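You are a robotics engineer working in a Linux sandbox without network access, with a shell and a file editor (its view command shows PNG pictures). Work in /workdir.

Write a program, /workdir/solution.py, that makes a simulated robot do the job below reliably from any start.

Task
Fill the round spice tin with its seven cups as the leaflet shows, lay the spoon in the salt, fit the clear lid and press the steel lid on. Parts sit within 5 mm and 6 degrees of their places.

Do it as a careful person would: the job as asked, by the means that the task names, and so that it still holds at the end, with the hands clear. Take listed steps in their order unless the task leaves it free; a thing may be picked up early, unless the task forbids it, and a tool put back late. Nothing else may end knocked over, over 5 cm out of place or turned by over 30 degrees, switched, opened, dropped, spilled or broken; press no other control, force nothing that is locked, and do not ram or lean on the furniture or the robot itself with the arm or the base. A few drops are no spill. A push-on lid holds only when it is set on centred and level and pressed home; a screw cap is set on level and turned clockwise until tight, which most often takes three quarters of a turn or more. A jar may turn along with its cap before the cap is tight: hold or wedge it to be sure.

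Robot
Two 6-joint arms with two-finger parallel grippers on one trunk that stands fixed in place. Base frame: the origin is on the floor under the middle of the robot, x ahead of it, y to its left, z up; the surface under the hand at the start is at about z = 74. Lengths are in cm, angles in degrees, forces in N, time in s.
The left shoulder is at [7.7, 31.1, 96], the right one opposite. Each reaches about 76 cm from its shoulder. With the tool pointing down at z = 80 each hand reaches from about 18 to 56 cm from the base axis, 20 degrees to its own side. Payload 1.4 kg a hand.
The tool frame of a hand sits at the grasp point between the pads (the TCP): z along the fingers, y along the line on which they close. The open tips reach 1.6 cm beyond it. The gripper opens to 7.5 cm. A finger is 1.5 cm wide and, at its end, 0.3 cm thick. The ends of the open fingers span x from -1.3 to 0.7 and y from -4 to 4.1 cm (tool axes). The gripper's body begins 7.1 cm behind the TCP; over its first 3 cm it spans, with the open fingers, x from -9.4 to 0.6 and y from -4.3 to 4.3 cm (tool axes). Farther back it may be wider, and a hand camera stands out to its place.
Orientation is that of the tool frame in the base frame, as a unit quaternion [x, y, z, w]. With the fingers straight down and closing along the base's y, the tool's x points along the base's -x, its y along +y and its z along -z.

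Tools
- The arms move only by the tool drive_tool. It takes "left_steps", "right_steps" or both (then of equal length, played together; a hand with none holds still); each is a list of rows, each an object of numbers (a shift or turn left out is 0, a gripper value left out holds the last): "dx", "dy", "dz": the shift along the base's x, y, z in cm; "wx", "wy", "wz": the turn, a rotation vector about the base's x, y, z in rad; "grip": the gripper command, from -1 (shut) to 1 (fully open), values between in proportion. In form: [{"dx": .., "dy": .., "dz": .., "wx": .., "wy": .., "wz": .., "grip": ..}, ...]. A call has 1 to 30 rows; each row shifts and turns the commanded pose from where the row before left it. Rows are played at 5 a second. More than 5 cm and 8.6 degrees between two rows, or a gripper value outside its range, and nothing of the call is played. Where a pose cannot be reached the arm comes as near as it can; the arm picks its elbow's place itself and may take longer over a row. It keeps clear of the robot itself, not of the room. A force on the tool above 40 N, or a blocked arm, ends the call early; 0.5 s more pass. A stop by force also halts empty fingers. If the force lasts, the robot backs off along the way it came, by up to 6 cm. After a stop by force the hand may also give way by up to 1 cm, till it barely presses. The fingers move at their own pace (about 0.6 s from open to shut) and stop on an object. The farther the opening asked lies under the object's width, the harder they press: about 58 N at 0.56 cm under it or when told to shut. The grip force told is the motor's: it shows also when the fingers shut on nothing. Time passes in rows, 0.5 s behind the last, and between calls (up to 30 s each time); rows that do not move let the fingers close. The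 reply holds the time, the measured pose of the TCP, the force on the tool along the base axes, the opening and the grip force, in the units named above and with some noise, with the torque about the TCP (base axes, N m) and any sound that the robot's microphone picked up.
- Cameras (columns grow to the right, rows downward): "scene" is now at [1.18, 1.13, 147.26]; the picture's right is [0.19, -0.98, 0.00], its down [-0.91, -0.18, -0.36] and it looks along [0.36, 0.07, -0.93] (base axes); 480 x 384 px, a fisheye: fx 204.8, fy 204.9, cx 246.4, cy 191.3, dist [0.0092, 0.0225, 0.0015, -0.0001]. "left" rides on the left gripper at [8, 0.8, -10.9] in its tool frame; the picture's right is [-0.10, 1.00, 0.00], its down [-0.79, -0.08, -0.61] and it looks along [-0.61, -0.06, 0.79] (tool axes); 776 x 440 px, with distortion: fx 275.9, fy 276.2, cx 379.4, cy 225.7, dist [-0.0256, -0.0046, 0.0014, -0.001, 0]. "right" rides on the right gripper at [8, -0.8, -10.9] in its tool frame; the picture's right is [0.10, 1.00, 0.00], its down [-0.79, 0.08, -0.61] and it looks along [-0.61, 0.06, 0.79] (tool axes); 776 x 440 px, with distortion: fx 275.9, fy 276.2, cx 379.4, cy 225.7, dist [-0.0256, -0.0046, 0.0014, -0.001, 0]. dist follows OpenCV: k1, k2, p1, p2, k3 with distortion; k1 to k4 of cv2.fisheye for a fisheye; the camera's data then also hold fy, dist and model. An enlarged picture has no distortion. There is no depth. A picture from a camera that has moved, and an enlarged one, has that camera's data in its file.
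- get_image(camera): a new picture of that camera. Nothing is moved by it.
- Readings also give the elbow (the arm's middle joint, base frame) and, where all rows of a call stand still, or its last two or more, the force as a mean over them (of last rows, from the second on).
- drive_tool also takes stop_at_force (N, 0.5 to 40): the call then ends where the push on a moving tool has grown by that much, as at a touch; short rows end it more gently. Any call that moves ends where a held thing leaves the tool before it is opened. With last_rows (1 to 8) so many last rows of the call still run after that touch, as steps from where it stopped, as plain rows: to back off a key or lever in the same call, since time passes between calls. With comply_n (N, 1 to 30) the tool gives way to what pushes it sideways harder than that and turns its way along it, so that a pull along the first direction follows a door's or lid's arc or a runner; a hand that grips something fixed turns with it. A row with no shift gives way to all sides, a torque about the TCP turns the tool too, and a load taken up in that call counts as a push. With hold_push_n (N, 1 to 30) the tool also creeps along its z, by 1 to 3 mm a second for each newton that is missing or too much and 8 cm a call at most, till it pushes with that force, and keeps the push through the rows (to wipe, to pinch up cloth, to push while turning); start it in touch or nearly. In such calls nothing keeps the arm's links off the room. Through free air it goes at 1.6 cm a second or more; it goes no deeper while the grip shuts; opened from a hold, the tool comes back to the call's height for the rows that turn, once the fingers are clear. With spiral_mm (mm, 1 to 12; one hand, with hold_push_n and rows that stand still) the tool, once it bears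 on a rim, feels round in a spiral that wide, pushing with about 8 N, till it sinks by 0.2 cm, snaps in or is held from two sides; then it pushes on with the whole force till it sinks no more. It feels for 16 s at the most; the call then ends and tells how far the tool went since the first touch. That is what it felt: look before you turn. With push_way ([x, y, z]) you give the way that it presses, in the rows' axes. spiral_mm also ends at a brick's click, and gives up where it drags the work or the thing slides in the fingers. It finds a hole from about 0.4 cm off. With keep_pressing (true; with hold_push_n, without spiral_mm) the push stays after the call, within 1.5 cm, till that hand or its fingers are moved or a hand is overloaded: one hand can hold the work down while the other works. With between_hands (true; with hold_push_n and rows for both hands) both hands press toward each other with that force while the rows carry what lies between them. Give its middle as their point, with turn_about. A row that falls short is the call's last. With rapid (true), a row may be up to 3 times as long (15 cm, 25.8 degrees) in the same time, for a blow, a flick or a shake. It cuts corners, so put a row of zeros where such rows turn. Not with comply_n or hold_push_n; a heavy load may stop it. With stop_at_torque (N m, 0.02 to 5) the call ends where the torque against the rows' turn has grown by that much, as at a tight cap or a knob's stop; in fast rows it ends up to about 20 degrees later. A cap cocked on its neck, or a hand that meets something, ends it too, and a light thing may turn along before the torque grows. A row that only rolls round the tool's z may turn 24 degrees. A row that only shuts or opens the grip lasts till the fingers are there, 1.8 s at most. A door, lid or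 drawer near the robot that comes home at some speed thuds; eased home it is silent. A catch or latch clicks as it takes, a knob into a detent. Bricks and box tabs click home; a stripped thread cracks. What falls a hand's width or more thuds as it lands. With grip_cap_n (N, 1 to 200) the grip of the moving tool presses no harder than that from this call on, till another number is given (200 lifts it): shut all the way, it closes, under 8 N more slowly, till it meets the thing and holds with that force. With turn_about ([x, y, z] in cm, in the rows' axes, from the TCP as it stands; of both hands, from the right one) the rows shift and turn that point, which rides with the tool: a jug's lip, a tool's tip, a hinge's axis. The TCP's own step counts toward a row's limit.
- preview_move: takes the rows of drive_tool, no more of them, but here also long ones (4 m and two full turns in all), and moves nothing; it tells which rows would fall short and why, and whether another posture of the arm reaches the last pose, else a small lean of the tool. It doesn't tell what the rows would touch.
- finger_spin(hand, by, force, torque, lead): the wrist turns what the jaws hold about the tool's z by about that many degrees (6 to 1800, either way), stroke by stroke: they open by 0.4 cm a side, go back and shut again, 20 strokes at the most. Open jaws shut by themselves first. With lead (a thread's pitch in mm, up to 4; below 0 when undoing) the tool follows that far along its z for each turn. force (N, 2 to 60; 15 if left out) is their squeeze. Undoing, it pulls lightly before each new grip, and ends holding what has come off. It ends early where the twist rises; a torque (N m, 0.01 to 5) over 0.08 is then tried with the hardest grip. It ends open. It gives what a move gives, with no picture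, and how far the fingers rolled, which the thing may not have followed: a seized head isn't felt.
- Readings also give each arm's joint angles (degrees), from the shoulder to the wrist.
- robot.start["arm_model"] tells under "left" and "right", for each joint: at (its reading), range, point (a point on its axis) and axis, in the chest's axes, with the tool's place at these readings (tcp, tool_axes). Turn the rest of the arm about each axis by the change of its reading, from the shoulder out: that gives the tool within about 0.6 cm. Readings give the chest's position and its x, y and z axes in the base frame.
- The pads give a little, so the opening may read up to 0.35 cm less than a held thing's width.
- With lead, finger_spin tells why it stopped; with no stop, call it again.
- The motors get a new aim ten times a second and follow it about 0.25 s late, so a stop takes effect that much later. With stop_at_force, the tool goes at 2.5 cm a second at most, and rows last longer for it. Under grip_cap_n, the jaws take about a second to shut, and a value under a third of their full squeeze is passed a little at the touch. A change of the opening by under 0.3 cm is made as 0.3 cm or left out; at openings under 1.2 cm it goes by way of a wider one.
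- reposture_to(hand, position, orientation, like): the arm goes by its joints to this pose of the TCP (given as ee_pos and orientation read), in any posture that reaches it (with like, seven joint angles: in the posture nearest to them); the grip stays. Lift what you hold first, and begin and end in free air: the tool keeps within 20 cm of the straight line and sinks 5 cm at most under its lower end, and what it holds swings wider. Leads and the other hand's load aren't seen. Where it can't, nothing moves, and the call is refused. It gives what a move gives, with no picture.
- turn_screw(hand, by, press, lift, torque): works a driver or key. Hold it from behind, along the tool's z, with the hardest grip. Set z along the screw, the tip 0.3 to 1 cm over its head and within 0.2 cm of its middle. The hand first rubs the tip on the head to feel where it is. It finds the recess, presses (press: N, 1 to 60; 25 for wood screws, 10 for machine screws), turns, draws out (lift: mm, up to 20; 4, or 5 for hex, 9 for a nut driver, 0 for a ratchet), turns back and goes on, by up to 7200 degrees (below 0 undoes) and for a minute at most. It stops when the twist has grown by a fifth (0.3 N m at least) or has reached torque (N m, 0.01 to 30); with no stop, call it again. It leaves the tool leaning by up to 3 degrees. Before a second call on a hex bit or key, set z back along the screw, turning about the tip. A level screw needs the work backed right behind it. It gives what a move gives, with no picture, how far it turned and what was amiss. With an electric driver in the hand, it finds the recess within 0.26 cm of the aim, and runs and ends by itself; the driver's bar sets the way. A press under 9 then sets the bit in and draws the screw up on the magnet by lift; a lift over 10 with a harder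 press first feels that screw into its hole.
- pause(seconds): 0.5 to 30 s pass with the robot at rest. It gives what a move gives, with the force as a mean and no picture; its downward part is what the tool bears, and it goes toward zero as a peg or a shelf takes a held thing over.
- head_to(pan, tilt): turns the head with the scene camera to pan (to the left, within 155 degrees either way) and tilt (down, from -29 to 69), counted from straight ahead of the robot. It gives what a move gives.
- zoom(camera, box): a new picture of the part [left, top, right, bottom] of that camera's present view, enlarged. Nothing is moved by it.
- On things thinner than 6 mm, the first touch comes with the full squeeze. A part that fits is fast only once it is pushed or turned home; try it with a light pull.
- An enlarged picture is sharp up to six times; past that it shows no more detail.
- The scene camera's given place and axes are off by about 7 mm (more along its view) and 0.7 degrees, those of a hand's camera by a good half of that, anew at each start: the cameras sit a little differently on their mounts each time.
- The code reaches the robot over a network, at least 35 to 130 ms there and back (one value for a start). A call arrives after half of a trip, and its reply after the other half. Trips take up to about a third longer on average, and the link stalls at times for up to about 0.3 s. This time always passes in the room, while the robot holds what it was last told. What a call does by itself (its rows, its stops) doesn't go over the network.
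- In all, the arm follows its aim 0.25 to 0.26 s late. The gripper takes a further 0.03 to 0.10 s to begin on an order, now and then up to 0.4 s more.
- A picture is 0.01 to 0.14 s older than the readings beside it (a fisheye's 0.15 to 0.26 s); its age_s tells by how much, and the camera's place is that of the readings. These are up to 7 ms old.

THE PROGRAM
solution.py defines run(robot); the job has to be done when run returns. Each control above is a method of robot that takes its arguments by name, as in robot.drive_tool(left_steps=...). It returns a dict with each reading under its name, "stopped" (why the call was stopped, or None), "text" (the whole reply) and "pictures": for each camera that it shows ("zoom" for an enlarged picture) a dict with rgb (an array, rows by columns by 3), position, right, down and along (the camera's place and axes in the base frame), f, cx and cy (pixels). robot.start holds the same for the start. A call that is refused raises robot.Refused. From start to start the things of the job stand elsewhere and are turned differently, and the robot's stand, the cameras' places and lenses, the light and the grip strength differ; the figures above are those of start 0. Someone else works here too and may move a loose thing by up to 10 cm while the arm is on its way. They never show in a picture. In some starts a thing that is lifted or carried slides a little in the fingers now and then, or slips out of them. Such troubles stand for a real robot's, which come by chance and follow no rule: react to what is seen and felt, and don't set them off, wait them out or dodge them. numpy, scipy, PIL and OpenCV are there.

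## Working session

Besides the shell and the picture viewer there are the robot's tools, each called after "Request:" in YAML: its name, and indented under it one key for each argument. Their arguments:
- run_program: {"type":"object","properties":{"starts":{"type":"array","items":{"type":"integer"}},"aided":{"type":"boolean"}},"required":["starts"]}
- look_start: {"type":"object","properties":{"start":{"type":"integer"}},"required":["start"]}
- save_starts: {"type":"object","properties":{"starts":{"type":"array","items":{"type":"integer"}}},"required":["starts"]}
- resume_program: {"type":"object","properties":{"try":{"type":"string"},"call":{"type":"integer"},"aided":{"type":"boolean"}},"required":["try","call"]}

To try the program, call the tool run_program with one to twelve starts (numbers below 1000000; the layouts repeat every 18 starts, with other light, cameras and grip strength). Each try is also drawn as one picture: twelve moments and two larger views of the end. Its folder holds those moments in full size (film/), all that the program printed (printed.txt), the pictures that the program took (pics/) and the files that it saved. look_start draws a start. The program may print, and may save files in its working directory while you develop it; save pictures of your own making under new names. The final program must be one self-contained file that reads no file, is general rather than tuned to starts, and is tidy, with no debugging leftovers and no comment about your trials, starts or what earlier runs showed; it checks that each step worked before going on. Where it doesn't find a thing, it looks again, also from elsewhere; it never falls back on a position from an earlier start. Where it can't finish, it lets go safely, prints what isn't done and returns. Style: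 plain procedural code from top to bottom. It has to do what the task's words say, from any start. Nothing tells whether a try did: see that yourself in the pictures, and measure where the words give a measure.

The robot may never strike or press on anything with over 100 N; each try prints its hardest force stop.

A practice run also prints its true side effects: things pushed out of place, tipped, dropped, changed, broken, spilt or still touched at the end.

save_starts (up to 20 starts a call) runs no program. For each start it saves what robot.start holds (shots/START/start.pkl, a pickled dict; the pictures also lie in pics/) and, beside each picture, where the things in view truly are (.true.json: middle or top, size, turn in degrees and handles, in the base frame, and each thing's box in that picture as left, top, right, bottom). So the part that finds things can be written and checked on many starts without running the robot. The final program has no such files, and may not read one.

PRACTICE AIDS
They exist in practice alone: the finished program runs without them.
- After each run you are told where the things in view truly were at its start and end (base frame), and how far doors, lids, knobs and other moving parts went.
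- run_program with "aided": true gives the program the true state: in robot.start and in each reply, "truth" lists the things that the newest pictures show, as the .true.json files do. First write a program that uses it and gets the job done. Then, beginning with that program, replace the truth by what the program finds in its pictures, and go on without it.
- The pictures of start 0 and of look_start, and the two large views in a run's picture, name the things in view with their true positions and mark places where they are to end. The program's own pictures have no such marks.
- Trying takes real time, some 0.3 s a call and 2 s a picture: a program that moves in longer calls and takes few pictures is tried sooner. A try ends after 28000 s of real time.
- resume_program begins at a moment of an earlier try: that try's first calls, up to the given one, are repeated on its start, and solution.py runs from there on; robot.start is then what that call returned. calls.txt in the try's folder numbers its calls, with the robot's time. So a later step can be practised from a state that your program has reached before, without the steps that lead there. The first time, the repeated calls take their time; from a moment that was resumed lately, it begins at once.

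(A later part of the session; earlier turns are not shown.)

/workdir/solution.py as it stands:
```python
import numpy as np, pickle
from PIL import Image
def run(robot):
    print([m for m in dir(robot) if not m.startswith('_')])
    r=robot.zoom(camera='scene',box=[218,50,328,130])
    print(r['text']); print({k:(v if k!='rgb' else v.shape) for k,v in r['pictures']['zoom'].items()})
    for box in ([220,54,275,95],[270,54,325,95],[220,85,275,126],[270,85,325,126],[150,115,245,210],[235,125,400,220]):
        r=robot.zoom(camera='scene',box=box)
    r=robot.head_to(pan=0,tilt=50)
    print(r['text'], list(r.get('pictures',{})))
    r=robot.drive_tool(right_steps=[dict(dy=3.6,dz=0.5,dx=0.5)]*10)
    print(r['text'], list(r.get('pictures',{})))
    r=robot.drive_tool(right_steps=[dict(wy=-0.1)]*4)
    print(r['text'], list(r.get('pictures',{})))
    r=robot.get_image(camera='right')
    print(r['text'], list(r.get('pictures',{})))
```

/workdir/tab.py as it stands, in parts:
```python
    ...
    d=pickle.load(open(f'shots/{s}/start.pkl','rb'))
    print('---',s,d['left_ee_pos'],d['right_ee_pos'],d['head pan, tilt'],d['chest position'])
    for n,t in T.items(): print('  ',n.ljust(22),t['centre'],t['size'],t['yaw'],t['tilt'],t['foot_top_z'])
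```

View /tmp/a.png

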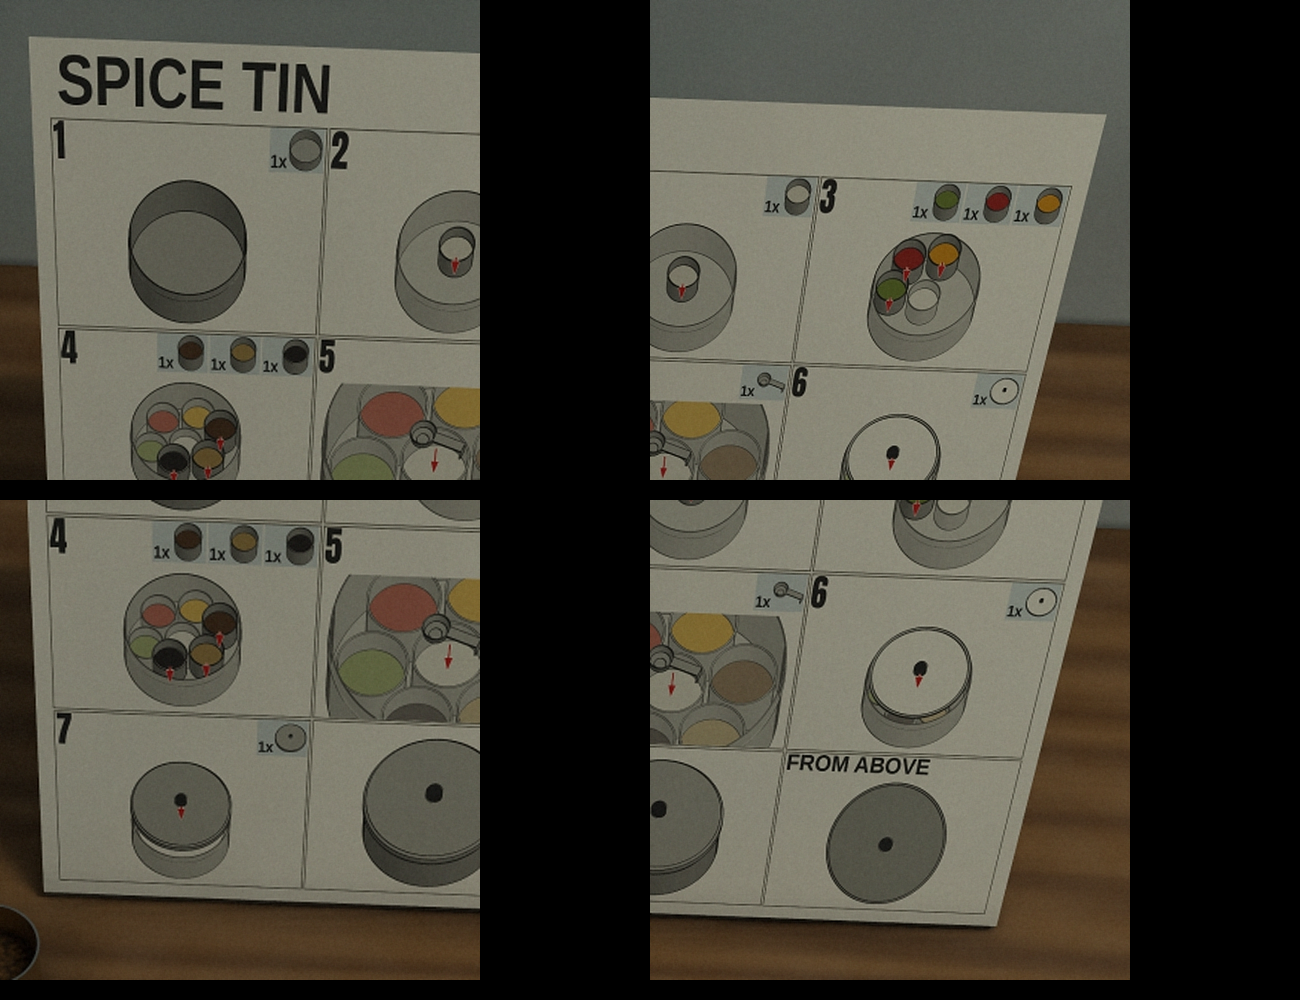

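View /workdir/runs/003_start4/film.png

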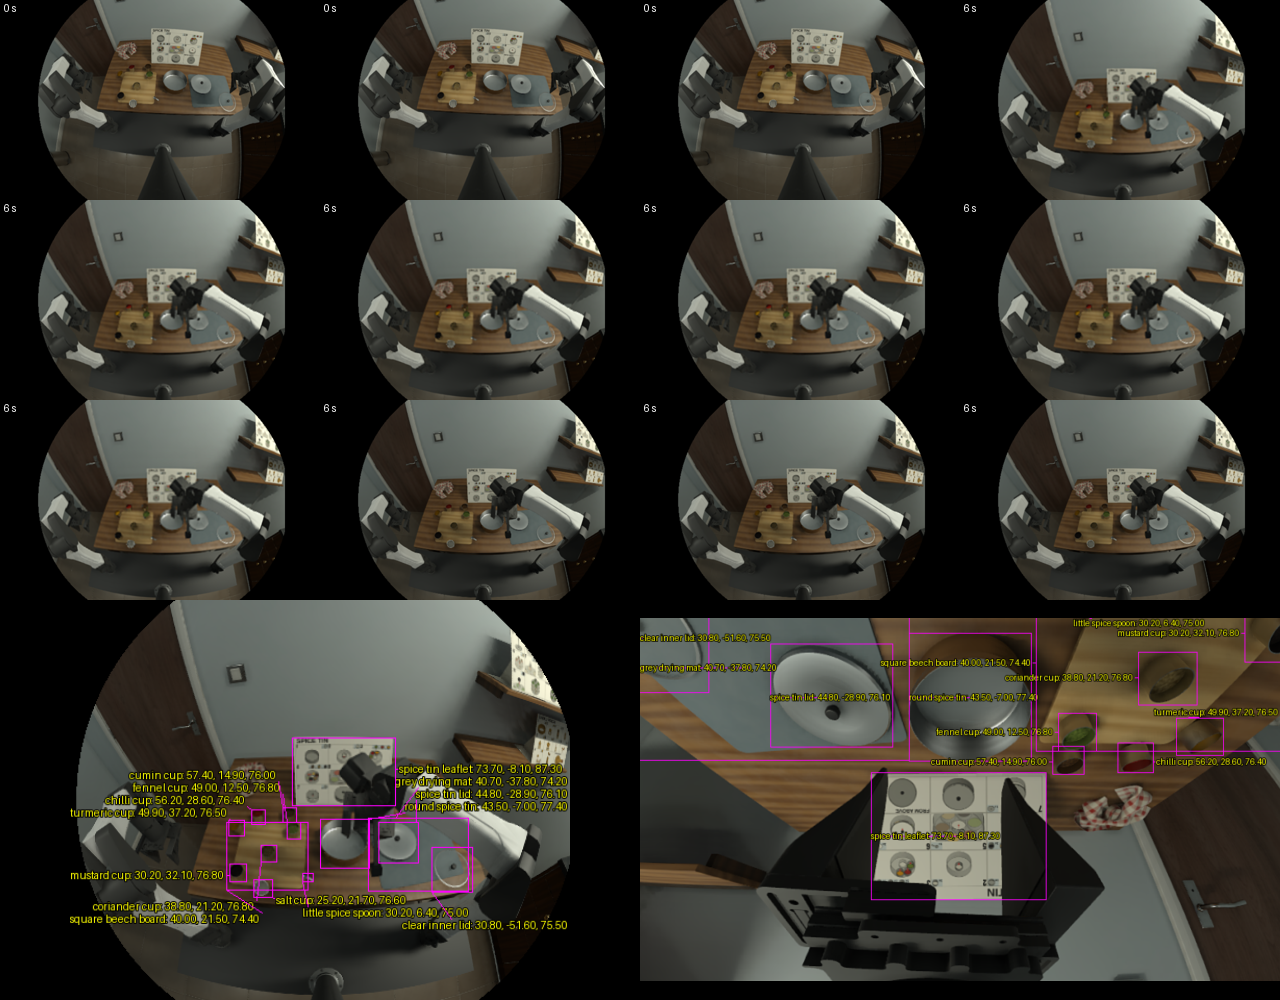

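```bash
cd /workdir; python3 -c "
from PIL import Image
W=Image.new('RGB',(960,920))
W.paste(Image.open('runs/003_start4/pics/006_zoom.png'),(0,0))
W.paste(Image.open('runs/003_start4/pics/007_zoom.png'),(480,0))
W.paste(Image.open('runs/003_start4/pics/012_right.png'),(0,480))
W.save('/tmp/a.png')
"; ls runs/003_start4/film; python3 -c "
from PIL import Image
import glob
for f in sorted(glob.glob('/workdir/runs/003_start4/film/*')): print(f, Image.open(f).size if f.endswith(('png','jpg')) else '')"
```

```text
00_0s.png
01_0s.png
02_0s.png
03_6s.png
04_6s.png
05_6s.png
06_6s.png
07_6s.png
08_6s.png
09_6s.png
10_6s.png
11_6s.png
/workdir/runs/003_start4/film/00_0s.png (640, 400)
/workdir/runs/003_start4/film/01_0s.png (640, 400)
/workdir/runs/003_start4/film/02_0s.png (640, 400)
/workdir/runs/003_start4/film/03_6s.png (640, 400)
/workdir/runs/003_start4/film/04_6s.png (640, 400)
/workdir/runs/003_start4/film/05_6s.png (640, 400)
/workdir/runs/003_start4/film/06_6s.png (640, 400)
/workdir/runs/003_start4/film/07_6s.png (640, 400)
/workdir/runs/003_start4/film/08_6s.png (640, 400)
/workdir/runs/003_start4/film/09_6s.png (640, 400)
/workdir/runs/003_start4/film/10_6s.png (640, 400)
/workdir/runs/003_start4/film/11_6s.png (640, 400)
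```

View /tmp/a.png

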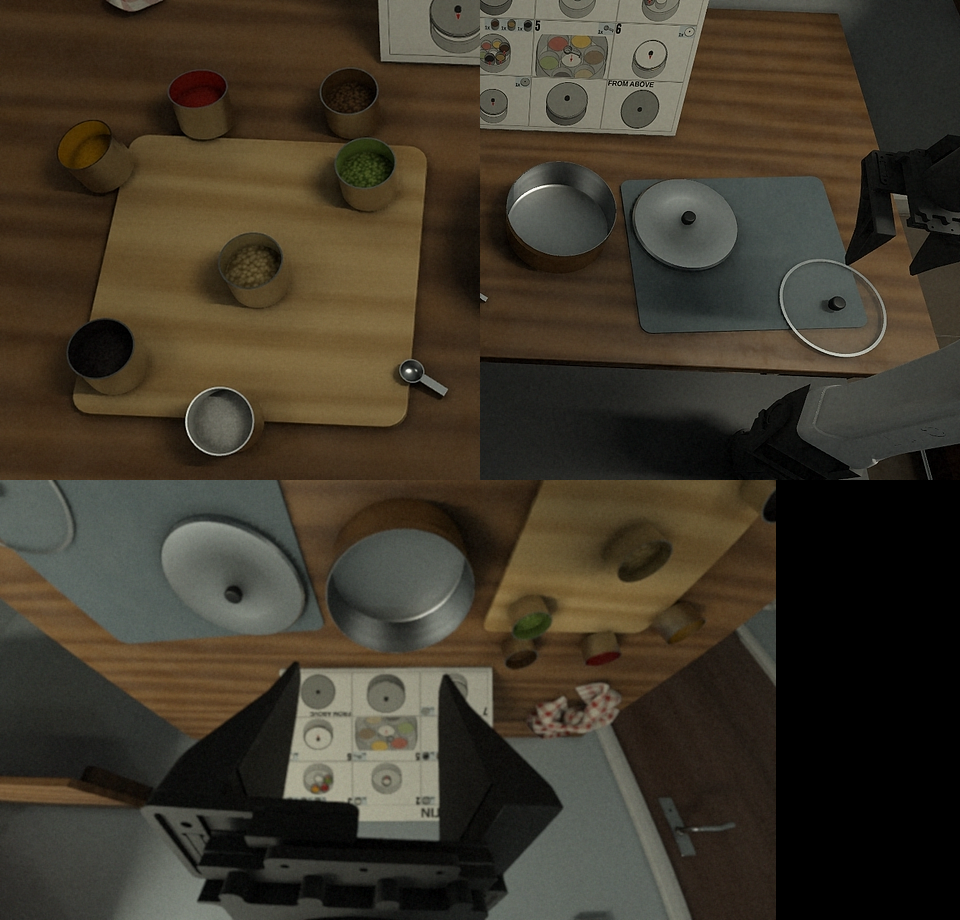

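```bash
cd /workdir; cat > kin.py <<'E'
import numpy as np, pickle
from scipy.spatial.transform import Rotation as Rot
def rv(v): return Rot.from_rotvec(v).as_matrix()
class Arm:
    def __init__(s,m,chest=(0,0,96)):
        idx=[0,1,3,4,5,6]
        s.at=np.array(m['at'])[idx]; s.rng=np.array(m['range'])[idx]
        s.pt=np.array(m['point'])[idx]+chest; ax=np.array(m['axis'])[idx]; s.ax=ax/np.linalg.norm(ax,axis=1)[:,None]
        s.tcp=np.array(m['tcp'])+chest; s.R=Rot.from_matrix(np.array(m['tool_axes']).T).as_matrix()
    def fk(s,q,jac=False):
        R=np.eye(3); t=np.zeros(3); P=[];A=[]
        for i in range(6):
            p=R@s.pt[i]+t; a=R@s.ax[i]; P.append(p);A.append(a)
            Q=rv(a*np.radians(q[i]-s.at[i])); R=Q@R; t=Q@(t-p)+p
        x=R@s.tcp+t; Rt=R@s.R
        if jac:
            J=np.array([np.r_[np.cross(a,x-p),a] for p,a in zip(P,A)]).T
            return x,Rt,J,np.array(P)
        return x,Rt
    def ik(s,x,R,q0=None):
        q=np.array(s.at if q0 is None else q0,float)
        for it in range(60):
            xx,RR,J,_=s.fk(q,True)
            e=np.r_[x-xx,20*Rot.from_matrix(R@RR.T).as_rotvec()]
            if np.linalg.norm(e)<0.01: break
            J=J*np.array([1,1,1,20,20,20])[:,None]
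            d=np.degrees(np.linalg.solve(J.T@J+1.0*np.eye(6),J.T@e))
            d*=min(1,20/np.abs(d).max())
            q=np.clip(q+d,s.rng[:,0],s.rng[:,1])
        return q,np.linalg.norm(e)
DOWN=np.diag([-1.,1,-1])
def tool(psi,theta):
    return rv([0,0,np.radians(psi)])@rv([0,-np.radians(theta),0])@DOWN
if __name__=='__main__':
    np.set_printoptions(precision=2,suppress=True,linewidth=200)
    d=pickle.load(open('shots/0/start.pkl','rb'))
    for h in('left','right'):
        a=Arm(d['arm_model'][h])
        x,R,J,P=a.fk([0,0,90,0,90,0],True); print(h,x,R,P,sep='\n')
    a=Arm(d['arm_model']['left'])
    print('max reach by heading (rows) and pitch (cols)')
    ths=[-60,-45,-30,-15,0,10,20,30,40,50]
    print('    ',ths)
    for psi in (0,30,45,60,75,90,105,118,130,145):
        row=[]
        for th in ths:
            best=0;q=None
            for r in np.arange(40,76,1.):
                qq,e=a.ik(np.array([6+r,30,78]),tool(psi,th),q if q is not None else [0,30,90,50,90,np.clip(psi,-100,100)])
                if e<0.05: best=r;q=qq
                elif best: break
            row.append(int(best))
        print(psi,row,None if q is None else q)
E
python3 kin.py
```

```text
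left
[ 56.52  30.   124.  ]
[[-0.  0.  1.]
 [-0.  1. -0.]
 [-1. -0. -0.]]
[[  6.    30.    91.91]
 [  8.    30.    96.  ]
 [  8.    30.   122.4 ]
 [ 32.5   30.   128.39]
 [ 39.9   30.   132.34]
 [ 43.43  30.   128.4 ]]
right
[ 56.54 -30.   123.99]
[[-0. -0.  1.]
 [ 0.  1.  0.]
 [-1.  0. -0.]]
[[  6.   -30.    91.91]
 [  8.   -29.99  96.  ]
 [  8.   -30.   122.4 ]
 [ 32.5  -30.   128.4 ]
 [ 39.9  -30.01 132.34]
 [ 43.43 -30.   128.39]]
max reach by heading (rows) and pitch (cols)
     [-60, -45, -30, -15, 0, 10, 20, 30, 40, 50]
0 [0, 0, 0, 42, 48, 53, 57, 61, 65, 69] [-0.   84.05 24.09 21.84 90.   -0.  ]
30 [0, 0, 0, 43, 49, 53, 56, 60, 64, 67] [  4.84  83.93  23.13  28.55 115.96  24.1 ]
45 [0, 0, 0, 45, 50, 53, 56, 59, 61, 64] [  7.    79.52  30.58  33.62 127.14  39.44]
60 [0, 0, 42, 47, 51, 53, 55, 57, 59, 60] [  8.86  77.1   33.58  46.04 135.6   58.95]
75 [0, 42, 47, 49, 52, 53, 54, 55, 55, 56] [ 10.15  86.18  13.79  74.22 139.76  82.45]
90 [45, 49, 51, 52, 53, 53, 53, 52, 52, 50] [ 11.2   75.89  35.08  82.05 138.72 107.12]
105 [54, 55, 55, 55, 54, 53, 52, 50, 0, 0] None
118 [61, 60, 59, 57, 55, 53, 0, 0, 0, 0] None
130 [0, 42, 42, 0, 0, 0, 0, 0, 0, 0] None
145 [0, 0, 0, 0, 0, 0, 0, 0, 0, 0] None
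```

```bash
cd /workdir; cat > lib0.py <<'E'
import numpy as np, pickle
from scipy.spatial.transform import Rotation as Rot
np.set_printoptions(precision=2,suppress=True,linewidth=200)
def rv(v): return Rot.from_rotvec(v).as_matrix()
def lg(R): return Rot.from_matrix(R).as_rotvec()
DOWN=np.diag([-1.,1,-1])
def tool(psi,theta): return rv([0,0,np.radians(psi)])@rv([0,-np.radians(theta),0])@DOWN
def pose(r,h): return np.array(r[h+'_ee_pos']),Rot.from_quat(r[h+'_orientation']).as_matrix()
def rows(d,w,step=3.,turn=7.,extra=0,**kw):
    n=max(1,int(np.ceil(np.linalg.norm(d)/step)),int(np.ceil(np.degrees(np.linalg.norm(w))/turn)))
    return [dict(dx=d[0]/n,dy=d[1]/n,dz=d[2]/n,wx=w[0]/n,wy=w[1]/n,wz=w[2]/n,**kw) for _ in range(n)]+[dict(dx=0.)]*extra
def show(r,h,tag=''):
    p,R=pose(r,h)
    print(tag,'t',r['time'],p,'rot',np.degrees(lg(R@DOWN.T)),'F',r[h+'_ft_force'],'gap',r[h+'_finger_gap'],r[h+'_gripper_force'],'q',r[h+'_joint angles'],r['stopped'],[l for l in r['text'].split('\n') if 'reach' in l or 'sound' in l or 'heard' in l])
def box_at(pic,p,half):
    import cv2
    c=np.array([pic['right'],pic['down'],pic['along']])@(np.array(p)-pic['position'])
    K=np.array([[pic['f'],0,pic['cx']],[0,pic['fy'],pic['cy']],[0,0,1]])
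    if pic['model']=='fisheye': u=cv2.fisheye.projectPoints(c.reshape(1,1,3),np.zeros(3),np.zeros(3),K,np.array(pic['dist']))[0].ravel()
    else: u=cv2.projectPoints(c.reshape(1,1,3),np.zeros(3),np.zeros(3),K,np.array(pic['dist']))[0].ravel()
    return [float(u[0]-half),float(u[1]-half),float(u[0]+half),float(u[1]+half)]
E
cat > e1.py <<'E'
def run(robot):
    r=robot.head_to(pan=15,tilt=45)
    pic=robot.get_image(camera='scene')['pictures']['scene']
    eye=pic['position']
    P=np.array([42,12,118.])
    v=(P-eye)/np.linalg.norm(P-eye)
    z=np.cross(v,[0,0,1]); z=np.cross(z,v); z/=np.linalg.norm(z)
    for name,x in (('front',v),('side',np.cross(v,z)),('side2',-np.cross(v,z))):
        R=np.array([x,np.cross(z,x),z]).T
        try: r=robot.reposture_to(hand='left',position=list(P),orientation=list(Rot.from_matrix(R).as_quat()))
        except robot.Refused as e: print('refused',e); continue
        show(r,'left',name)
        robot.zoom(camera='scene',box=box_at(pic,P-6*z,50))
        robot.zoom(camera='scene',box=box_at(pic,P-2*z,22))
    r=robot.reposture_to(hand='left',position=[40,25,92],orientation=list(Rot.from_matrix(tool(0,10)).as_quat())); show(r,'left','down')
    for i in range(3):
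        r=robot.drive_tool(left_steps=[dict(dx=0)]); show(r,'left','zero')
    for ax in ('dx','dy','dz'):
        for d in (0.1,0.1,0.1,0.1,0.1,0.1,-0.1,-0.1,-0.1,-0.1,-0.1,-0.1,-0.1,2,-2):
            r=robot.drive_tool(left_steps=[{ax:d}]); show(r,'left',f'{ax}{d}')
    print(r['text'])
    for g in (1,0.5,0,-1):
        r=robot.drive_tool(left_steps=[dict(grip=g)]); show(r,'left',f'g{g}')
        robot.get_image(camera='left')
    r=robot.zoom(camera='left',box=[280,130,480,330]); print(r['text'],{k:(v if k!='rgb' else v.shape) for k,v in r['pictures']['zoom'].items()})
    r=robot.zoom(camera='left',box=[280,130,480,230]); print(r['text'],{k:(v if k!='rgb' else v.shape) for k,v in r['pictures']['zoom'].items()})
    r=robot.zoom(camera='left',box=[180,0,620,440]); print(r['text'],{k:(v if k!='rgb' else v.shape) for k,v in r['pictures']['zoom'].items()})
    print(r.keys())
E
cat lib0.py e1.py > solution.py
```

```text
(no output)
```

Request:
run_program:
  starts: [4]

```text
start 4: the program ran to its end; ended at 44 s after 65 calls; force stops 0; side effects: none; picture: runs/004_start4/film.png
truly, at the start (base frame, cm): round spice tin middle [43.5, -7.0, 77.4], turned -90.0 degrees; salt cup middle [25.2, 21.7, 76.6], turned 74.0 degrees; turmeric cup middle [49.9, 37.2, 76.5], turned -21.0 degrees; chilli cup middle [56.2, 28.6, 76.4], turned -114.0 degrees; fennel cup middle [49.0, 12.5, 76.8], turned -90.0 degrees; mustard cup middle [30.2, 32.1, 76.8], turned -147.0 degrees; coriander cup middle [38.8, 21.2, 76.8], turned 44.0 degrees; cumin cup middle [57.4, 14.9, 76.0], turned -79.0 degrees; little spice spoon middle [30.2, 6.4, 75.0], turned -117.0 degrees; clear inner lid middle [30.8, -51.6, 75.5], turned 17.0 degrees; spice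 tin lid middle [44.8, -28.9, 76.1], turned 94.0 degrees; grey drying mat middle [40.7, -37.8, 74.2], turned -86.0 degrees; square beech board middle [40.0, 21.5, 74.4], turned -90.0 degrees
truly, at the end (base frame, cm): round spice tin middle [43.5, -7.0, 77.4], turned -90.0 degrees; salt cup middle [25.2, 21.7, 76.6], turned 74.0 degrees; turmeric cup middle [49.9, 37.2, 76.5], turned -21.0 degrees; chilli cup middle [56.2, 28.6, 76.4], turned -114.0 degrees; fennel cup middle [49.0, 12.5, 76.8], turned -90.0 degrees; mustard cup middle [30.2, 32.1, 76.8], turned -147.0 degrees; coriander cup middle [38.8, 21.2, 76.8], turned 44.0 degrees; cumin cup middle [57.4, 14.9, 76.0], turned -79.0 degrees; little spice spoon middle [30.2, 6.4, 75.0], turned -117.0 degrees; clear inner lid middle [30.8, -51.6, 75.5], turned 17.0 degrees; spice tin lid middle [44.8, -28.9, 76.1], turned 94.0 degrees; square beech board middle [40.0, 21.5, 74.4], turned -90.0 degrees; grey drying mat middle [40.7, -37.8, 74.2], turned -86.0 degrees
-0.11] F [-5.0, 1.6, -3.4] gap 7.5 0.0 q [8.3, 16.4, 0.0, 94.8, 59.3, 91.2, 8.1] None []
dz-2 t 40.1 [40.02 24.91 92.07] rot [ -0.34 -10.33   0.23] F [3.6, -1.2, 1.1] gap 7.5 0.0 q [8.1, 16.8, 0.0, 97.8, 55.1, 91.2, 8.1] None []
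time: 40.1
left_ee_pos: [40.02, 24.91, 92.07]
left_orientation: [-0.002, 0.996, -0.003, 0.09]
left_ft_force: [3.6, -1.2, 1.1]
left_torque: [-0.01, 0.05, 0.03]
left_finger_gap: 7.5
left_gripper_force: 0.0
left_joint angles: [8.1, 16.8, 0.0, 97.8, 55.1, 91.2, 8.1]
left_elbow: [15.5, 28.6, 121.3]
right_ee_pos: [27.81, -43.81, 96.72]
right_orientation: [0.001, 1.0, -0.007, 0.0]
right_ft_force: [-0.1, 0.4, -1.4]
right_torque: [0.0, 0.02, -0.01]
right_finger_gap: 7.5
right_gripper_force: 0.1
right_joint angles: [-27.4, 5.0, 0.0, 102.3, 72.3, 90.7, -27.3]
right_elbow: [9.79, -32.0, 122.31]
left joints allow a turn about the tool's z of: [130.0, -110.0]
chest position: [0.0, 0.02, 96.0]
chest axes: [[1.0, 0.0, 0.0], [0.0, 1.0, 0.0], [0.0, 0.0, 1.0]]
head pan, tilt: [15.0, 45.1]
g1 t 40.9 [40.   24.83 92.08] rot [ -0.34 -10.33   0.11] F [0.5, 0.2, 0.9] gap 7.5 0.0 q [8.2, 16.8, 0.0, 97.8, 55.1, 91.2, 8.1] None []
g0.5 t 41.9 [40.01 24.84 92.04] rot [  0.   -10.21   0.  ] F [0.1, 0.7, 0.0] gap 5.6 0.0 q [8.3, 16.9, 0.0, 97.8, 55.1, 91.4, 8.2] None []
g0 t 43.0 [39.98 24.88 91.84] rot [  0.   -10.21   0.11] F [0.1, 0.1, -0.7] gap 3.8 0.1 q [8.2, 16.9, 0.0, 98.2, 54.7, 91.5, 8.2] None []
g-1 t 44.0 [39.99 24.89 91.84] rot [  0.   -10.21   0.11] F [0.6, -0.2, -0.3] gap 0.0 41.5 q [8.2, 16.9, 0.0, 98.2, 54.7, 91.5, 8.2] None []
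2.20 times; it has an f, cx and cy of its own {'position': array([ 30.26,  25.65, 101.21]), 'right': array([0.09, 1.  , 0.02]), 'down': array([ 0.66, -0.08,  0.74]), 'along': array([ 0.74, -0.06, -0.67]), 'f': 606.5, 'cx': 386.1, 'cy': 212.0, 'age_s': 0.02, 'rgb': (443, 776, 3)}
3.85 times; it has an f, cx and cy of its own {'position': array([ 30.26,  25.65, 101.21]), 'right': array([0.09, 1.  , 0.02]), 'down': array([ 0.66, -0.08,  0.74]), 'along': array([ 0.74, -0.06, -0.67]), 'f': 1062.4, 'cx': 384.9, 'cy': 398.6, 'age_s': 0.036, 'rgb': (443, 776, 3)}
0.95 times; it has an f, cx and cy of its own {'position': array([ 30.26,  25.65, 101.21]), 'right': array([0.09, 1.  , 0.02]), 'down': array([ 0.66, -0.08,  0.74]), 'along': array([ 0.74, -0.06, -0.67]), 'f': 263.0, 'cx': 365.0, 'cy': 228.5, 'age_s': 0.039, 'rgb': (443, 776, 3)}
dict_keys(['stopped', 'text', '0.95 times; it has an f, cx and cy of its own', 'pictures'])
```

```bash
cd /workdir; head -52 runs/004_start4/printed.txt | cut -c1-170; ls runs/004_start4/pics/*.png; cat > mont.py <<'E'
import sys
from PIL import Image
def mont(fs,cols,out='/tmp/a.png',scale=1):
    ims=[Image.open(f) if isinstance(f,str) else Image.fromarray(f) for f in fs]
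    if scale!=1: ims=[i.resize((int(i.width*scale),int(i.height*scale)),Image.LANCZOS) for i in ims]
    w=max(i.width for i in ims);h=max(i.height for i in ims)
    W=Image.new('RGB',(w*cols,h*((len(ims)+cols-1)//cols)))
    for k,i in enumerate(ims): W.paste(i,((k%cols)*w,(k//cols)*h))
    W.save(out)
if __name__=='__main__': mont(sys.argv[3:],int(sys.argv[1]),scale=float(sys.argv[2]))
E
python3 mont.py 3 1 $(ls runs/004_start4/pics/*zoom.png | head -6)
```

```text
refused it found no way there; nothing moved
refused it found no way there; nothing moved
refused it found no way there; nothing moved
down t 2.9 [40.04 24.96 92.11] rot [ -0.34 -10.21   0.  ] F [-3.4, 0.8, -1.1] gap 7.5 0.0 q [7.9, 16.9, 0.0, 97.7, 55.3, 91.1, 7.8] None []
zero t 3.6 [40.03 24.93 92.11] rot [ -0.34 -10.21  -0.11] F [-1.6, 0.6, 0.0] gap 7.5 0.0 q [8.0, 16.9, 0.0, 97.7, 55.3, 91.0, 7.8] None []
zero t 4.5 [40.03 24.93 92.11] rot [ -0.34 -10.21  -0.11] F [-2.5, -0.4, -0.3] gap 7.5 0.2 q [8.0, 16.9, 0.0, 97.7, 55.3, 91.0, 7.8] None []
zero t 5.3 [40.03 24.93 92.11] rot [ -0.34 -10.21  -0.11] F [-1.6, 0.3, -0.1] gap 7.5 0.0 q [8.0, 16.9, 0.0, 97.7, 55.3, 91.0, 7.8] None []
dx0.1 t 6.0 [40.11 24.94 92.05] rot [ -0.23 -10.1    0.  ] F [-2.4, -0.3, -0.9] gap 7.5 0.2 q [7.9, 17.2, 0.0, 97.4, 55.4, 91.0, 7.8] None []
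dx0.1 t 6.8 [40.12 24.94 91.96] rot [-0.23 -9.87  0.  ] F [-1.5, 0.5, -0.5] gap 7.5 0.0 q [7.9, 17.4, 0.0, 97.4, 55.4, 91.0, 7.8] None []
dx0.1 t 7.5 [40.27 24.91 92.01] rot [-0.23 -9.98  0.  ] F [-3.0, 0.6, -0.6] gap 7.5 0.1 q [8.0, 17.7, 0.0, 96.9, 55.5, 91.0, 7.8] None []
dx0.1 t 8.3 [40.29 24.92 92.04] rot [-0.23 -9.98  0.  ] F [-1.3, 0.0, -0.8] gap 7.5 0.0 q [7.9, 17.7, 0.0, 96.8, 55.6, 91.0, 7.8] None []
dx0.1 t 9.1 [40.46 24.88 92.06] rot [-0.23 -9.98  0.  ] F [-2.2, 0.8, -0.4] gap 7.5 0.1 q [7.9, 18.0, 0.0, 96.3, 55.8, 91.1, 7.8] None []
dx0.1 t 9.8 [40.49 24.9  92.11] rot [-0.23 -9.98  0.  ] F [-1.3, -0.8, -0.5] gap 7.5 0.0 q [7.9, 18.1, 0.0, 96.1, 55.9, 91.0, 7.8] None []
dx-0.1 t 10.6 [40.46 24.83 92.12] rot [-0.34 -9.98 -0.11] F [-0.9, 0.2, -1.2] gap 7.5 0.0 q [8.0, 18.1, 0.0, 96.1, 55.9, 91.1, 7.9] None []
dx-0.1 t 11.4 [40.41 24.88 92.07] rot [-0.23 -9.87  0.  ] F [1.4, -0.5, 0.6] gap 7.5 0.1 q [8.0, 18.0, 0.0, 96.3, 55.9, 91.1, 7.8] None []
dx-0.1 t 12.1 [40.27 24.9  91.92] rot [-0.34 -9.76  0.  ] F [0.4, -0.8, -2.3] gap 7.5 0.0 q [8.0, 18.0, 0.0, 96.6, 55.7, 91.1, 7.8] None []
dx-0.1 t 12.9 [40.21 24.94 91.91] rot [-0.34 -9.76  0.  ] F [2.1, -0.8, -0.1] gap 7.5 0.0 q [8.0, 17.8, 0.0, 96.8, 55.7, 91.1, 7.8] None []
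dx-0.1 t 13.7 [40.01 24.99 91.82] rot [-0.34 -9.64  0.  ] F [2.6, -1.5, 0.4] gap 7.5 0.1 q [7.9, 17.6, 0.0, 97.4, 55.5, 91.0, 7.8] None []
dx-0.1 t 14.5 [40.02 24.97 91.86] rot [-0.34 -9.64  0.  ] F [1.9, -0.8, -0.4] gap 7.5 0.0 q [7.9, 17.5, 0.0, 97.4, 55.5, 91.1, 7.8] None []
dx-0.1 t 15.4 [39.91 24.97 91.85] rot [-0.34 -9.64  0.  ] F [1.5, -0.1, -0.8] gap 7.5 0.0 q [7.9, 17.3, 0.0, 97.7, 55.4, 91.1, 7.8] None []
dx2 t 16.2 [41.79 24.92 92.04] rot [-0.34 -9.98  0.11] F [-7.2, -0.1, -2.5] gap 7.5 0.1 q [7.6, 20.9, 0.0, 92.4, 56.7, 91.0, 7.6] None []
dx-2 t 16.9 [39.93 25.16 91.8 ] rot [-0.23 -9.76  0.23] F [7.4, -2.1, 1.0] gap 7.5 0.1 q [7.7, 17.1, 0.0, 98.0, 55.1, 91.2, 7.7] None []
dy0.1 t 17.7 [39.91 25.11 91.78] rot [-0.23 -9.76  0.11] F [1.9, -0.9, 2.1] gap 7.5 0.1 q [7.8, 17.1, 0.0, 98.1, 55.1, 91.1, 7.8] None []
dy0.1 t 18.7 [39.89 25.16 91.79] rot [-0.11 -9.76  0.23] F [3.0, -0.1, 0.2] gap 7.5 0.0 q [7.7, 17.1, 0.0, 98.1, 55.2, 91.1, 7.7] None []
dy0.1 t 19.5 [39.9  25.24 91.85] rot [-0.23 -9.87  0.11] F [2.1, 0.1, -0.5] gap 7.5 0.0 q [7.6, 17.0, 0.0, 98.1, 55.1, 91.1, 7.5] None []
dy0.1 t 20.3 [39.91 25.32 91.87] rot [-0.23 -9.87  0.11] F [1.8, -1.0, 0.8] gap 7.5 0.1 q [7.4, 17.0, 0.0, 98.1, 55.1, 91.1, 7.4] None []
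dy0.1 t 21.0 [39.91 25.38 91.87] rot [-0.23 -9.87  0.  ] F [0.7, -1.7, -0.1] gap 7.5 0.0 q [7.3, 17.0, 0.0, 98.1, 55.1, 91.1, 7.3] None []
dy0.1 t 21.8 [39.89 25.54 91.87] rot [-0.11 -9.76  0.  ] F [0.6, -0.3, -0.8] gap 7.5 0.1 q [7.1, 17.0, 0.0, 98.1, 55.2, 91.1, 7.0] None []
dy-0.1 t 22.6 [39.89 25.49 91.89] rot [-0.11 -9.76 -0.11] F [1.6, -0.1, 0.1] gap 7.5 0.0 q [7.2, 17.0, 0.0, 98.1, 55.2, 91.1, 7.1] None []
dy-0.1 t 23.3 [39.89 25.37 91.87] rot [-0.11 -9.76 -0.11] F [1.0, 0.8, -0.5] gap 7.5 0.0 q [7.4, 17.0, 0.0, 98.1, 55.2, 91.1, 7.2] None []
dy-0.1 t 24.1 [39.84 25.35 91.89] rot [-0.11 -9.76 -0.11] F [0.4, 0.0, -0.5] gap 7.5 0.0 q [7.5, 17.0, 0.0, 98.1, 55.3, 91.1, 7.3] None []
dy-0.1 t 24.9 [39.84 25.26 91.87] rot [-0.23 -9.76 -0.11] F [-0.1, 0.0, 0.0] gap 7.5 0.0 q [7.6, 17.0, 0.0, 98.1, 55.3, 91.1, 7.4] None []
dy-0.1 t 25.6 [39.83 25.08 91.87] rot [-0.23 -9.76  0.  ] F [-0.3, 0.8, -0.4] gap 7.5 0.1 q [7.8, 17.0, 0.0, 98.1, 55.3, 91.1, 7.7] None []
dy-0.1 t 26.4 [39.83 25.09 91.87] rot [-0.23 -9.76  0.  ] F [0.0, 0.5, 0.4] gap 7.5 0.1 q [7.8, 17.0, 0.0, 98.1, 55.3, 91.1, 7.7] None []
dy-0.1 t 27.2 [39.82 24.91 91.89] rot [-0.23 -9.76  0.  ] F [0.0, -0.4, -0.6] gap 7.5 0.2 q [8.1, 17.0, 0.0, 98.1, 55.3, 91.2, 7.9] None []
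dy2 t 27.9 [40.03 26.85 91.91] rot [ 0.   -9.76  0.  ] F [1.0, -0.2, -1.2] gap 7.5 0.2 q [5.1, 16.9, 0.0, 98.2, 55.2, 90.9, 5.0] None []
dy-2 t 28.7 [39.89 24.86 91.93] rot [-0.23 -9.98  0.  ] F [-3.0, 0.5, -1.0] gap 7.5 0.0 q [8.2, 16.9, 0.0, 98.0, 55.2, 91.2, 8.1] None []
dz0.1 t 29.5 [39.83 24.85 91.97] rot [-0.23 -9.87  0.  ] F [0.2, 0.4, -1.8] gap 7.5 0.1 q [8.2, 16.9, 0.0, 98.0, 55.3, 91.2, 8.1] None []
dz0.1 t 30.2 [39.89 24.87 92.08] rot [-0.23 -9.87  0.  ] F [-0.5, 0.5, -0.9] gap 7.5 0.0 q [8.2, 16.9, 0.0, 97.7, 55.5, 91.2, 8.1] None []
dz0.1 t 31.0 [39.87 24.86 92.19] rot [-0.23 -9.76  0.  ] F [-4.9, 0.9, -2.2] gap 7.5 0.1 q [8.2, 16.9, 0.0, 97.4, 55.9, 91.2, 8.1] None []
dz0.1 t 31.8 [39.79 24.9  92.2 ] rot [-0.23 -9.64  0.  ] F [-0.2, -0.7, -0.5] gap 7.5 0.1 q [8.2, 16.9, 0.0, 97.5, 56.0, 91.2, 8.1] None []
dz0.1 t 32.5 [39.82 24.9  92.29] rot [-0.23 -9.64  0.  ] F [-0.1, 0.1, -0.8] gap 7.5 0.1 q [8.2, 16.9, 0.0, 97.2, 56.3, 91.2, 8.1] None []
dz0.1 t 33.3 [39.84 24.9  92.38] rot [-0.23 -9.64  0.  ] F [-0.6, 0.0, -0.5] gap 7.5 0.1 q [8.1, 16.9, 0.0, 97.0, 56.5, 91.2, 8.1] None []
dz-0.1 t 34.0 [39.85 24.85 92.37] rot [-0.23 -9.64  0.  ] F [-2.3, -0.1, -0.7] gap 7.5 0.0 q [8.2, 16.9, 0.0, 97.0, 56.4, 91.2, 8.1] None []
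dz-0.1 t 34.8 [39.89 24.84 92.36] rot [-0.23 -9.76  0.  ] F [2.1, -0.2, 0.3] gap 7.5 0.0 q [8.2, 16.9, 0.0, 97.1, 56.3, 91.2, 8.1] None []
dz-0.1 t 35.6 [39.92 24.91 92.29] rot [-0.23 -9.87  0.11] F [0.7, -0.6, 0.5] gap 7.5 0.1 q [8.1, 16.9, 0.0, 97.2, 56.0, 91.2, 8.0] None []
dz-0.1 t 36.3 [39.93 24.85 92.26] rot [-0.23 -9.98  0.  ] F [0.1, -0.6, 0.3] gap 7.5 0.0 q [8.2, 16.9, 0.0, 97.3, 55.9, 91.2, 8.1] None []
dz-0.1 t 37.1 [39.95 24.85 92.26] rot [-0.23 -9.98  0.  ] F [0.8, -0.3, 1.1] gap 7.5 0.1 q [8.2, 16.9, 0.0, 97.3, 55.9, 91.2, 8.1] None []
dz-0.1 t 37.9 [39.9  24.83 92.07] rot [-0.23 -9.98  0.  ] F [2.3, -0.2, 1.1] gap 7.5 0.1 q [8.3, 16.9, 0.0, 97.8, 55.4, 91.2, 8.1] None []
dz-0.1 t 38.6 [39.95 24.87 92.  ] rot [ -0.23 -10.1    0.  ] F [1.7, 0.7, 1.9] gap 7.5 0.2 q [8.2, 16.9, 0.0, 97.9, 55.1, 91.2, 8.1] None []
dz2 t 39.4 [39.74 24.81 93.6 ] rot [-0.11 -9.64 -0.11] F [-5.0, 1.6, -3.4] gap 7.5 0.0 q [8.3, 16.4, 0.0, 94.8, 59.3, 91.2, 8.1] None []
dz-2 t 40.1 [40.02 24.91 92.07] rot [ -0.34 -10.33   0.23] F [3.6, -1.2, 1.1] gap 7.5 0.0 q [8.1, 16.8, 0.0, 97.8, 55.1, 91.2, 8.1] None []
runs/004_start4/pics/000_left.png
runs/004_start4/pics/000_right.png
runs/004_start4/pics/000_scene.png
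runs/004_start4/pics/002_scene.png
runs/004_start4/pics/063_left.png
runs/004_start4/pics/065_left.png
runs/004_start4/pics/067_left.png
runs/004_start4/pics/069_left.png
runs/004_start4/pics/070_zoom.png
runs/004_start4/pics/071_zoom.png
runs/004_start4/pics/072_zoom.png
```

View /tmp/a.png

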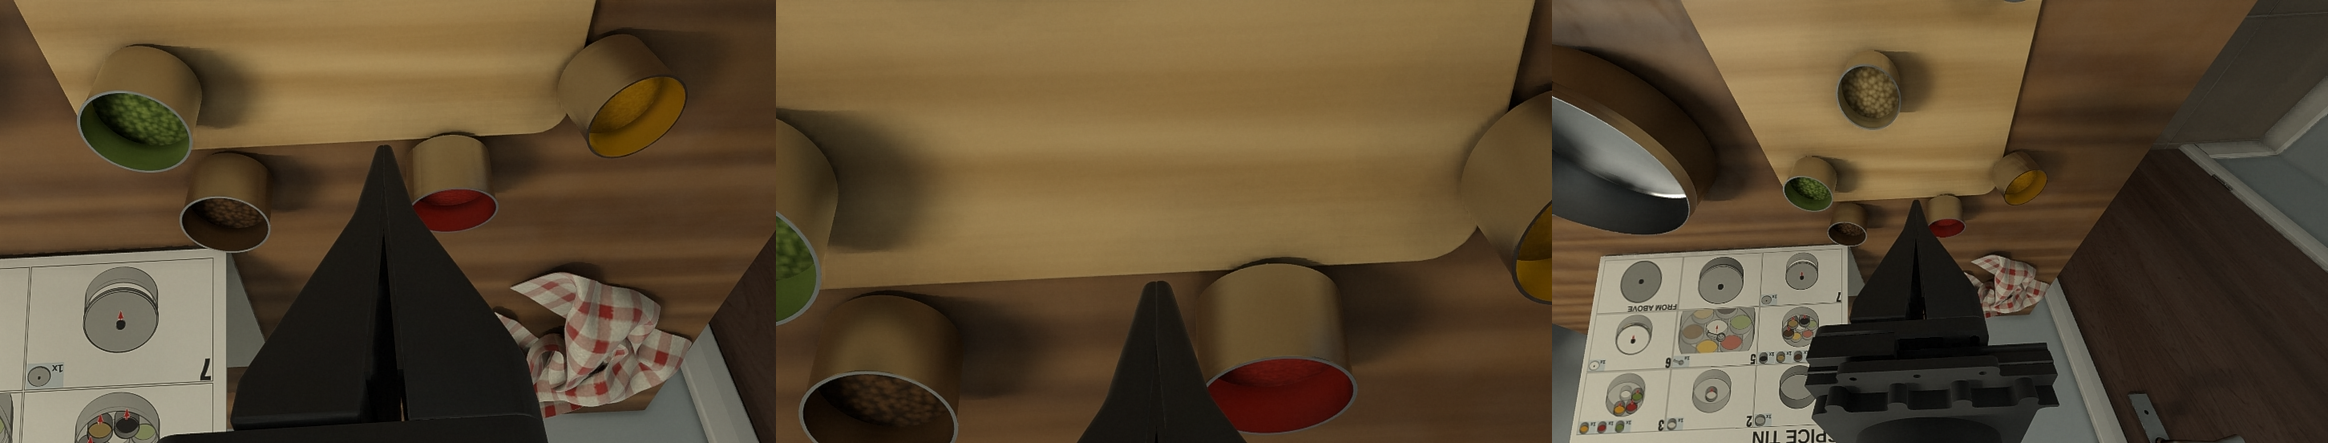

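```bash
cd /workdir; cat > e2.py <<'E'
def move(robot,h,P,R,r):
    p,Q=pose(r,h); rs=rows(P-p,lg(R@Q.T))
    for i in range(0,len(rs),30): r=robot.drive_tool(**{h+'_steps':rs[i:i+30]})
    return r
def run(robot):
    r=robot.head_to(pan=0,tilt=45)
    pic=robot.get_image(camera='scene')['pictures']['scene']
    for p in ([72,-8,87],[73,6,87],[73,-22,87],[76,-22,95],[76,-8,95],[76,6,95]):
        robot.zoom(camera='scene',box=box_at(pic,p,18))
    eye=pic['position']
    P=np.array([36,-3,112.])
    v=(P-eye)/np.linalg.norm(P-eye)
    z=np.cross(v,[0,0,1]); z/=np.linalg.norm(z)
    r=move(robot,'left',np.array([45,25,105.]),tool(-20,50),r)
    for name,x in (('front',v),('side',np.cross(v,z)),('side2',-np.cross(v,z))):
        R=np.array([x,np.cross(z,x),z]).T
        if name=='side2': r=move(robot,'left',P,np.array([v,np.cross(z,v),z]).T,r)
        r=move(robot,'left',P,R,r)
        show(r,'left',name)
        a=robot.zoom(camera='scene',box=box_at(pic,P-7*z,55))
        b=robot.zoom(camera='scene',box=box_at(pic,P-2*z,24))
        pickle.dump((r,a,b),open(name+'.pkl','wb'))
E
cat lib0.py e2.py > solution.py
```

```text
(no output)
```

Request:
run_program:
  starts: [4]

```text
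start 4: the program ran to its end; ended at 18 s after 19 calls; force stops 0; side effects: none; picture: runs/005_start4/film.png
truly, at the start (base frame, cm): round spice tin middle [43.5, -7.0, 77.4], turned -90.0 degrees; salt cup middle [25.2, 21.7, 76.6], turned 74.0 degrees; turmeric cup middle [49.9, 37.2, 76.5], turned -21.0 degrees; chilli cup middle [56.2, 28.6, 76.4], turned -114.0 degrees; fennel cup middle [49.0, 12.5, 76.8], turned -90.0 degrees; mustard cup middle [30.2, 32.1, 76.8], turned -147.0 degrees; coriander cup middle [38.8, 21.2, 76.8], turned 44.0 degrees; cumin cup middle [57.4, 14.9, 76.0], turned -79.0 degrees; little spice spoon middle [30.2, 6.4, 75.0], turned -117.0 degrees; clear inner lid middle [30.8, -51.6, 75.5], turned 17.0 degrees; spice tin lid middle [44.8, -28.9, 76.1], turned 94.0 degrees; grey drying mat middle [40.7, -37.8, 74.2], turned -86.0 degrees; square beech board middle [40.0, 21.5, 74.4], turned -90.0 degrees
truly, at the end (base frame, cm): round spice tin middle [43.5, -7.0, 77.4], turned -90.0 degrees; salt cup middle [25.2, 21.7, 76.6], turned 74.0 degrees; turmeric cup middle [49.9, 37.2, 76.5], turned -21.0 degrees; chilli cup middle [56.2, 28.6, 76.4], turned -114.0 degrees; fennel cup middle [49.0, 12.5, 76.8], turned -90.0 degrees; mustard cup middle [30.2, 32.1, 76.8], turned -147.0 degrees; coriander cup middle [38.8, 21.2, 76.8], turned 44.0 degrees; cumin cup middle [57.4, 14.9, 76.0], turned -79.0 degrees; little spice spoon middle [30.2, 6.4, 75.0], turned -117.0 degrees; clear inner lid middle [30.8, -51.6, 75.5], turned 17.0 degrees; spice tin lid middle [44.8, -28.9, 76.1], turned 94.0 degrees; grey drying mat middle [40.7, -37.8, 74.2], turned -86.0 degrees
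front t 8.2 [ 36.13  -3.02 111.76] rot [ -50.7   -96.47 -100.63] F [2.3, 0.0, 0.3] gap 7.5 0.0 q [29.4, -1.2, 0.0, 121.5, -30.2, 24.4, -39.7] None []
side t 11.5 [ 35.84  -3.24 112.23] rot [-88.11 -27.98 -35.79] F [0.2, -0.4, 0.7] gap 7.5 0.1 q [26.0, 11.0, 0.0, 109.2, -31.4, 20.8, 50.6] None []
side2 t 17.9 [ 35.93  -2.98 112.17] rot [-26.04 110.79 103.21] F [1.8, -0.2, 0.3] gap 7.5 0.0 q [30.0, 4.1, 0.0, 133.2, -52.9, 24.2, -117.3] None ['left hand out of reach, approached as far as the arm can: row 13 (row 13: joint 6 at its end (1 is at the shoulder); short by 0.1 cm and 8.0 degrees)']
```

```bash
cd /workdir; ls runs/005_start4; cat > g1.py <<'E'
from lib0 import *
import cv2
from mont import mont
ims=[];ims2=[]
for name in ('front','side','side2'):
    r,a,b=pickle.load(open(f'runs/005_start4/{name}.pkl','rb'))
    p,R=pose(r,'left')
    for zz,L in ((a,ims),(b,ims2)):
        pic=zz['pictures']['zoom']
        im=(255*(pic['rgb']/255.)**0.5).astype(np.uint8).copy()
        def pr(t):
            c=np.array([pic['right'],pic['down'],pic['along']])@(p+R@np.array(t,float)-pic['position'])
            return (int(round(pic['f']*c[0]/c[2]+pic['cx'])),int(round(pic['f']*c[1]/c[2]+pic['cy'])))
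        for z in range(-14,3,1 if L is ims2 else 2):
            for u in range(-10,11,1 if L is ims2 else 2):
                t=(0,u,z) if name=='front' else (u,(3.75 if name=='side' else -3.75)*np.sign((R[:,1]@(pic['position']-p))*(1 if name=='side' else -1)),z)
                cv2.circle(im,pr(t),3 if (u==0 and z==0) else 1,(255,0,0) if u==0 or z==0 else (255,255,0),-1)
        L.append(im)
mont(ims+ims2,3)
E
python3 g1.py
```

```text
calls.txt
film
film.png
front.pkl
pics
printed.txt
side.pkl
side2.pkl
solution.py
```

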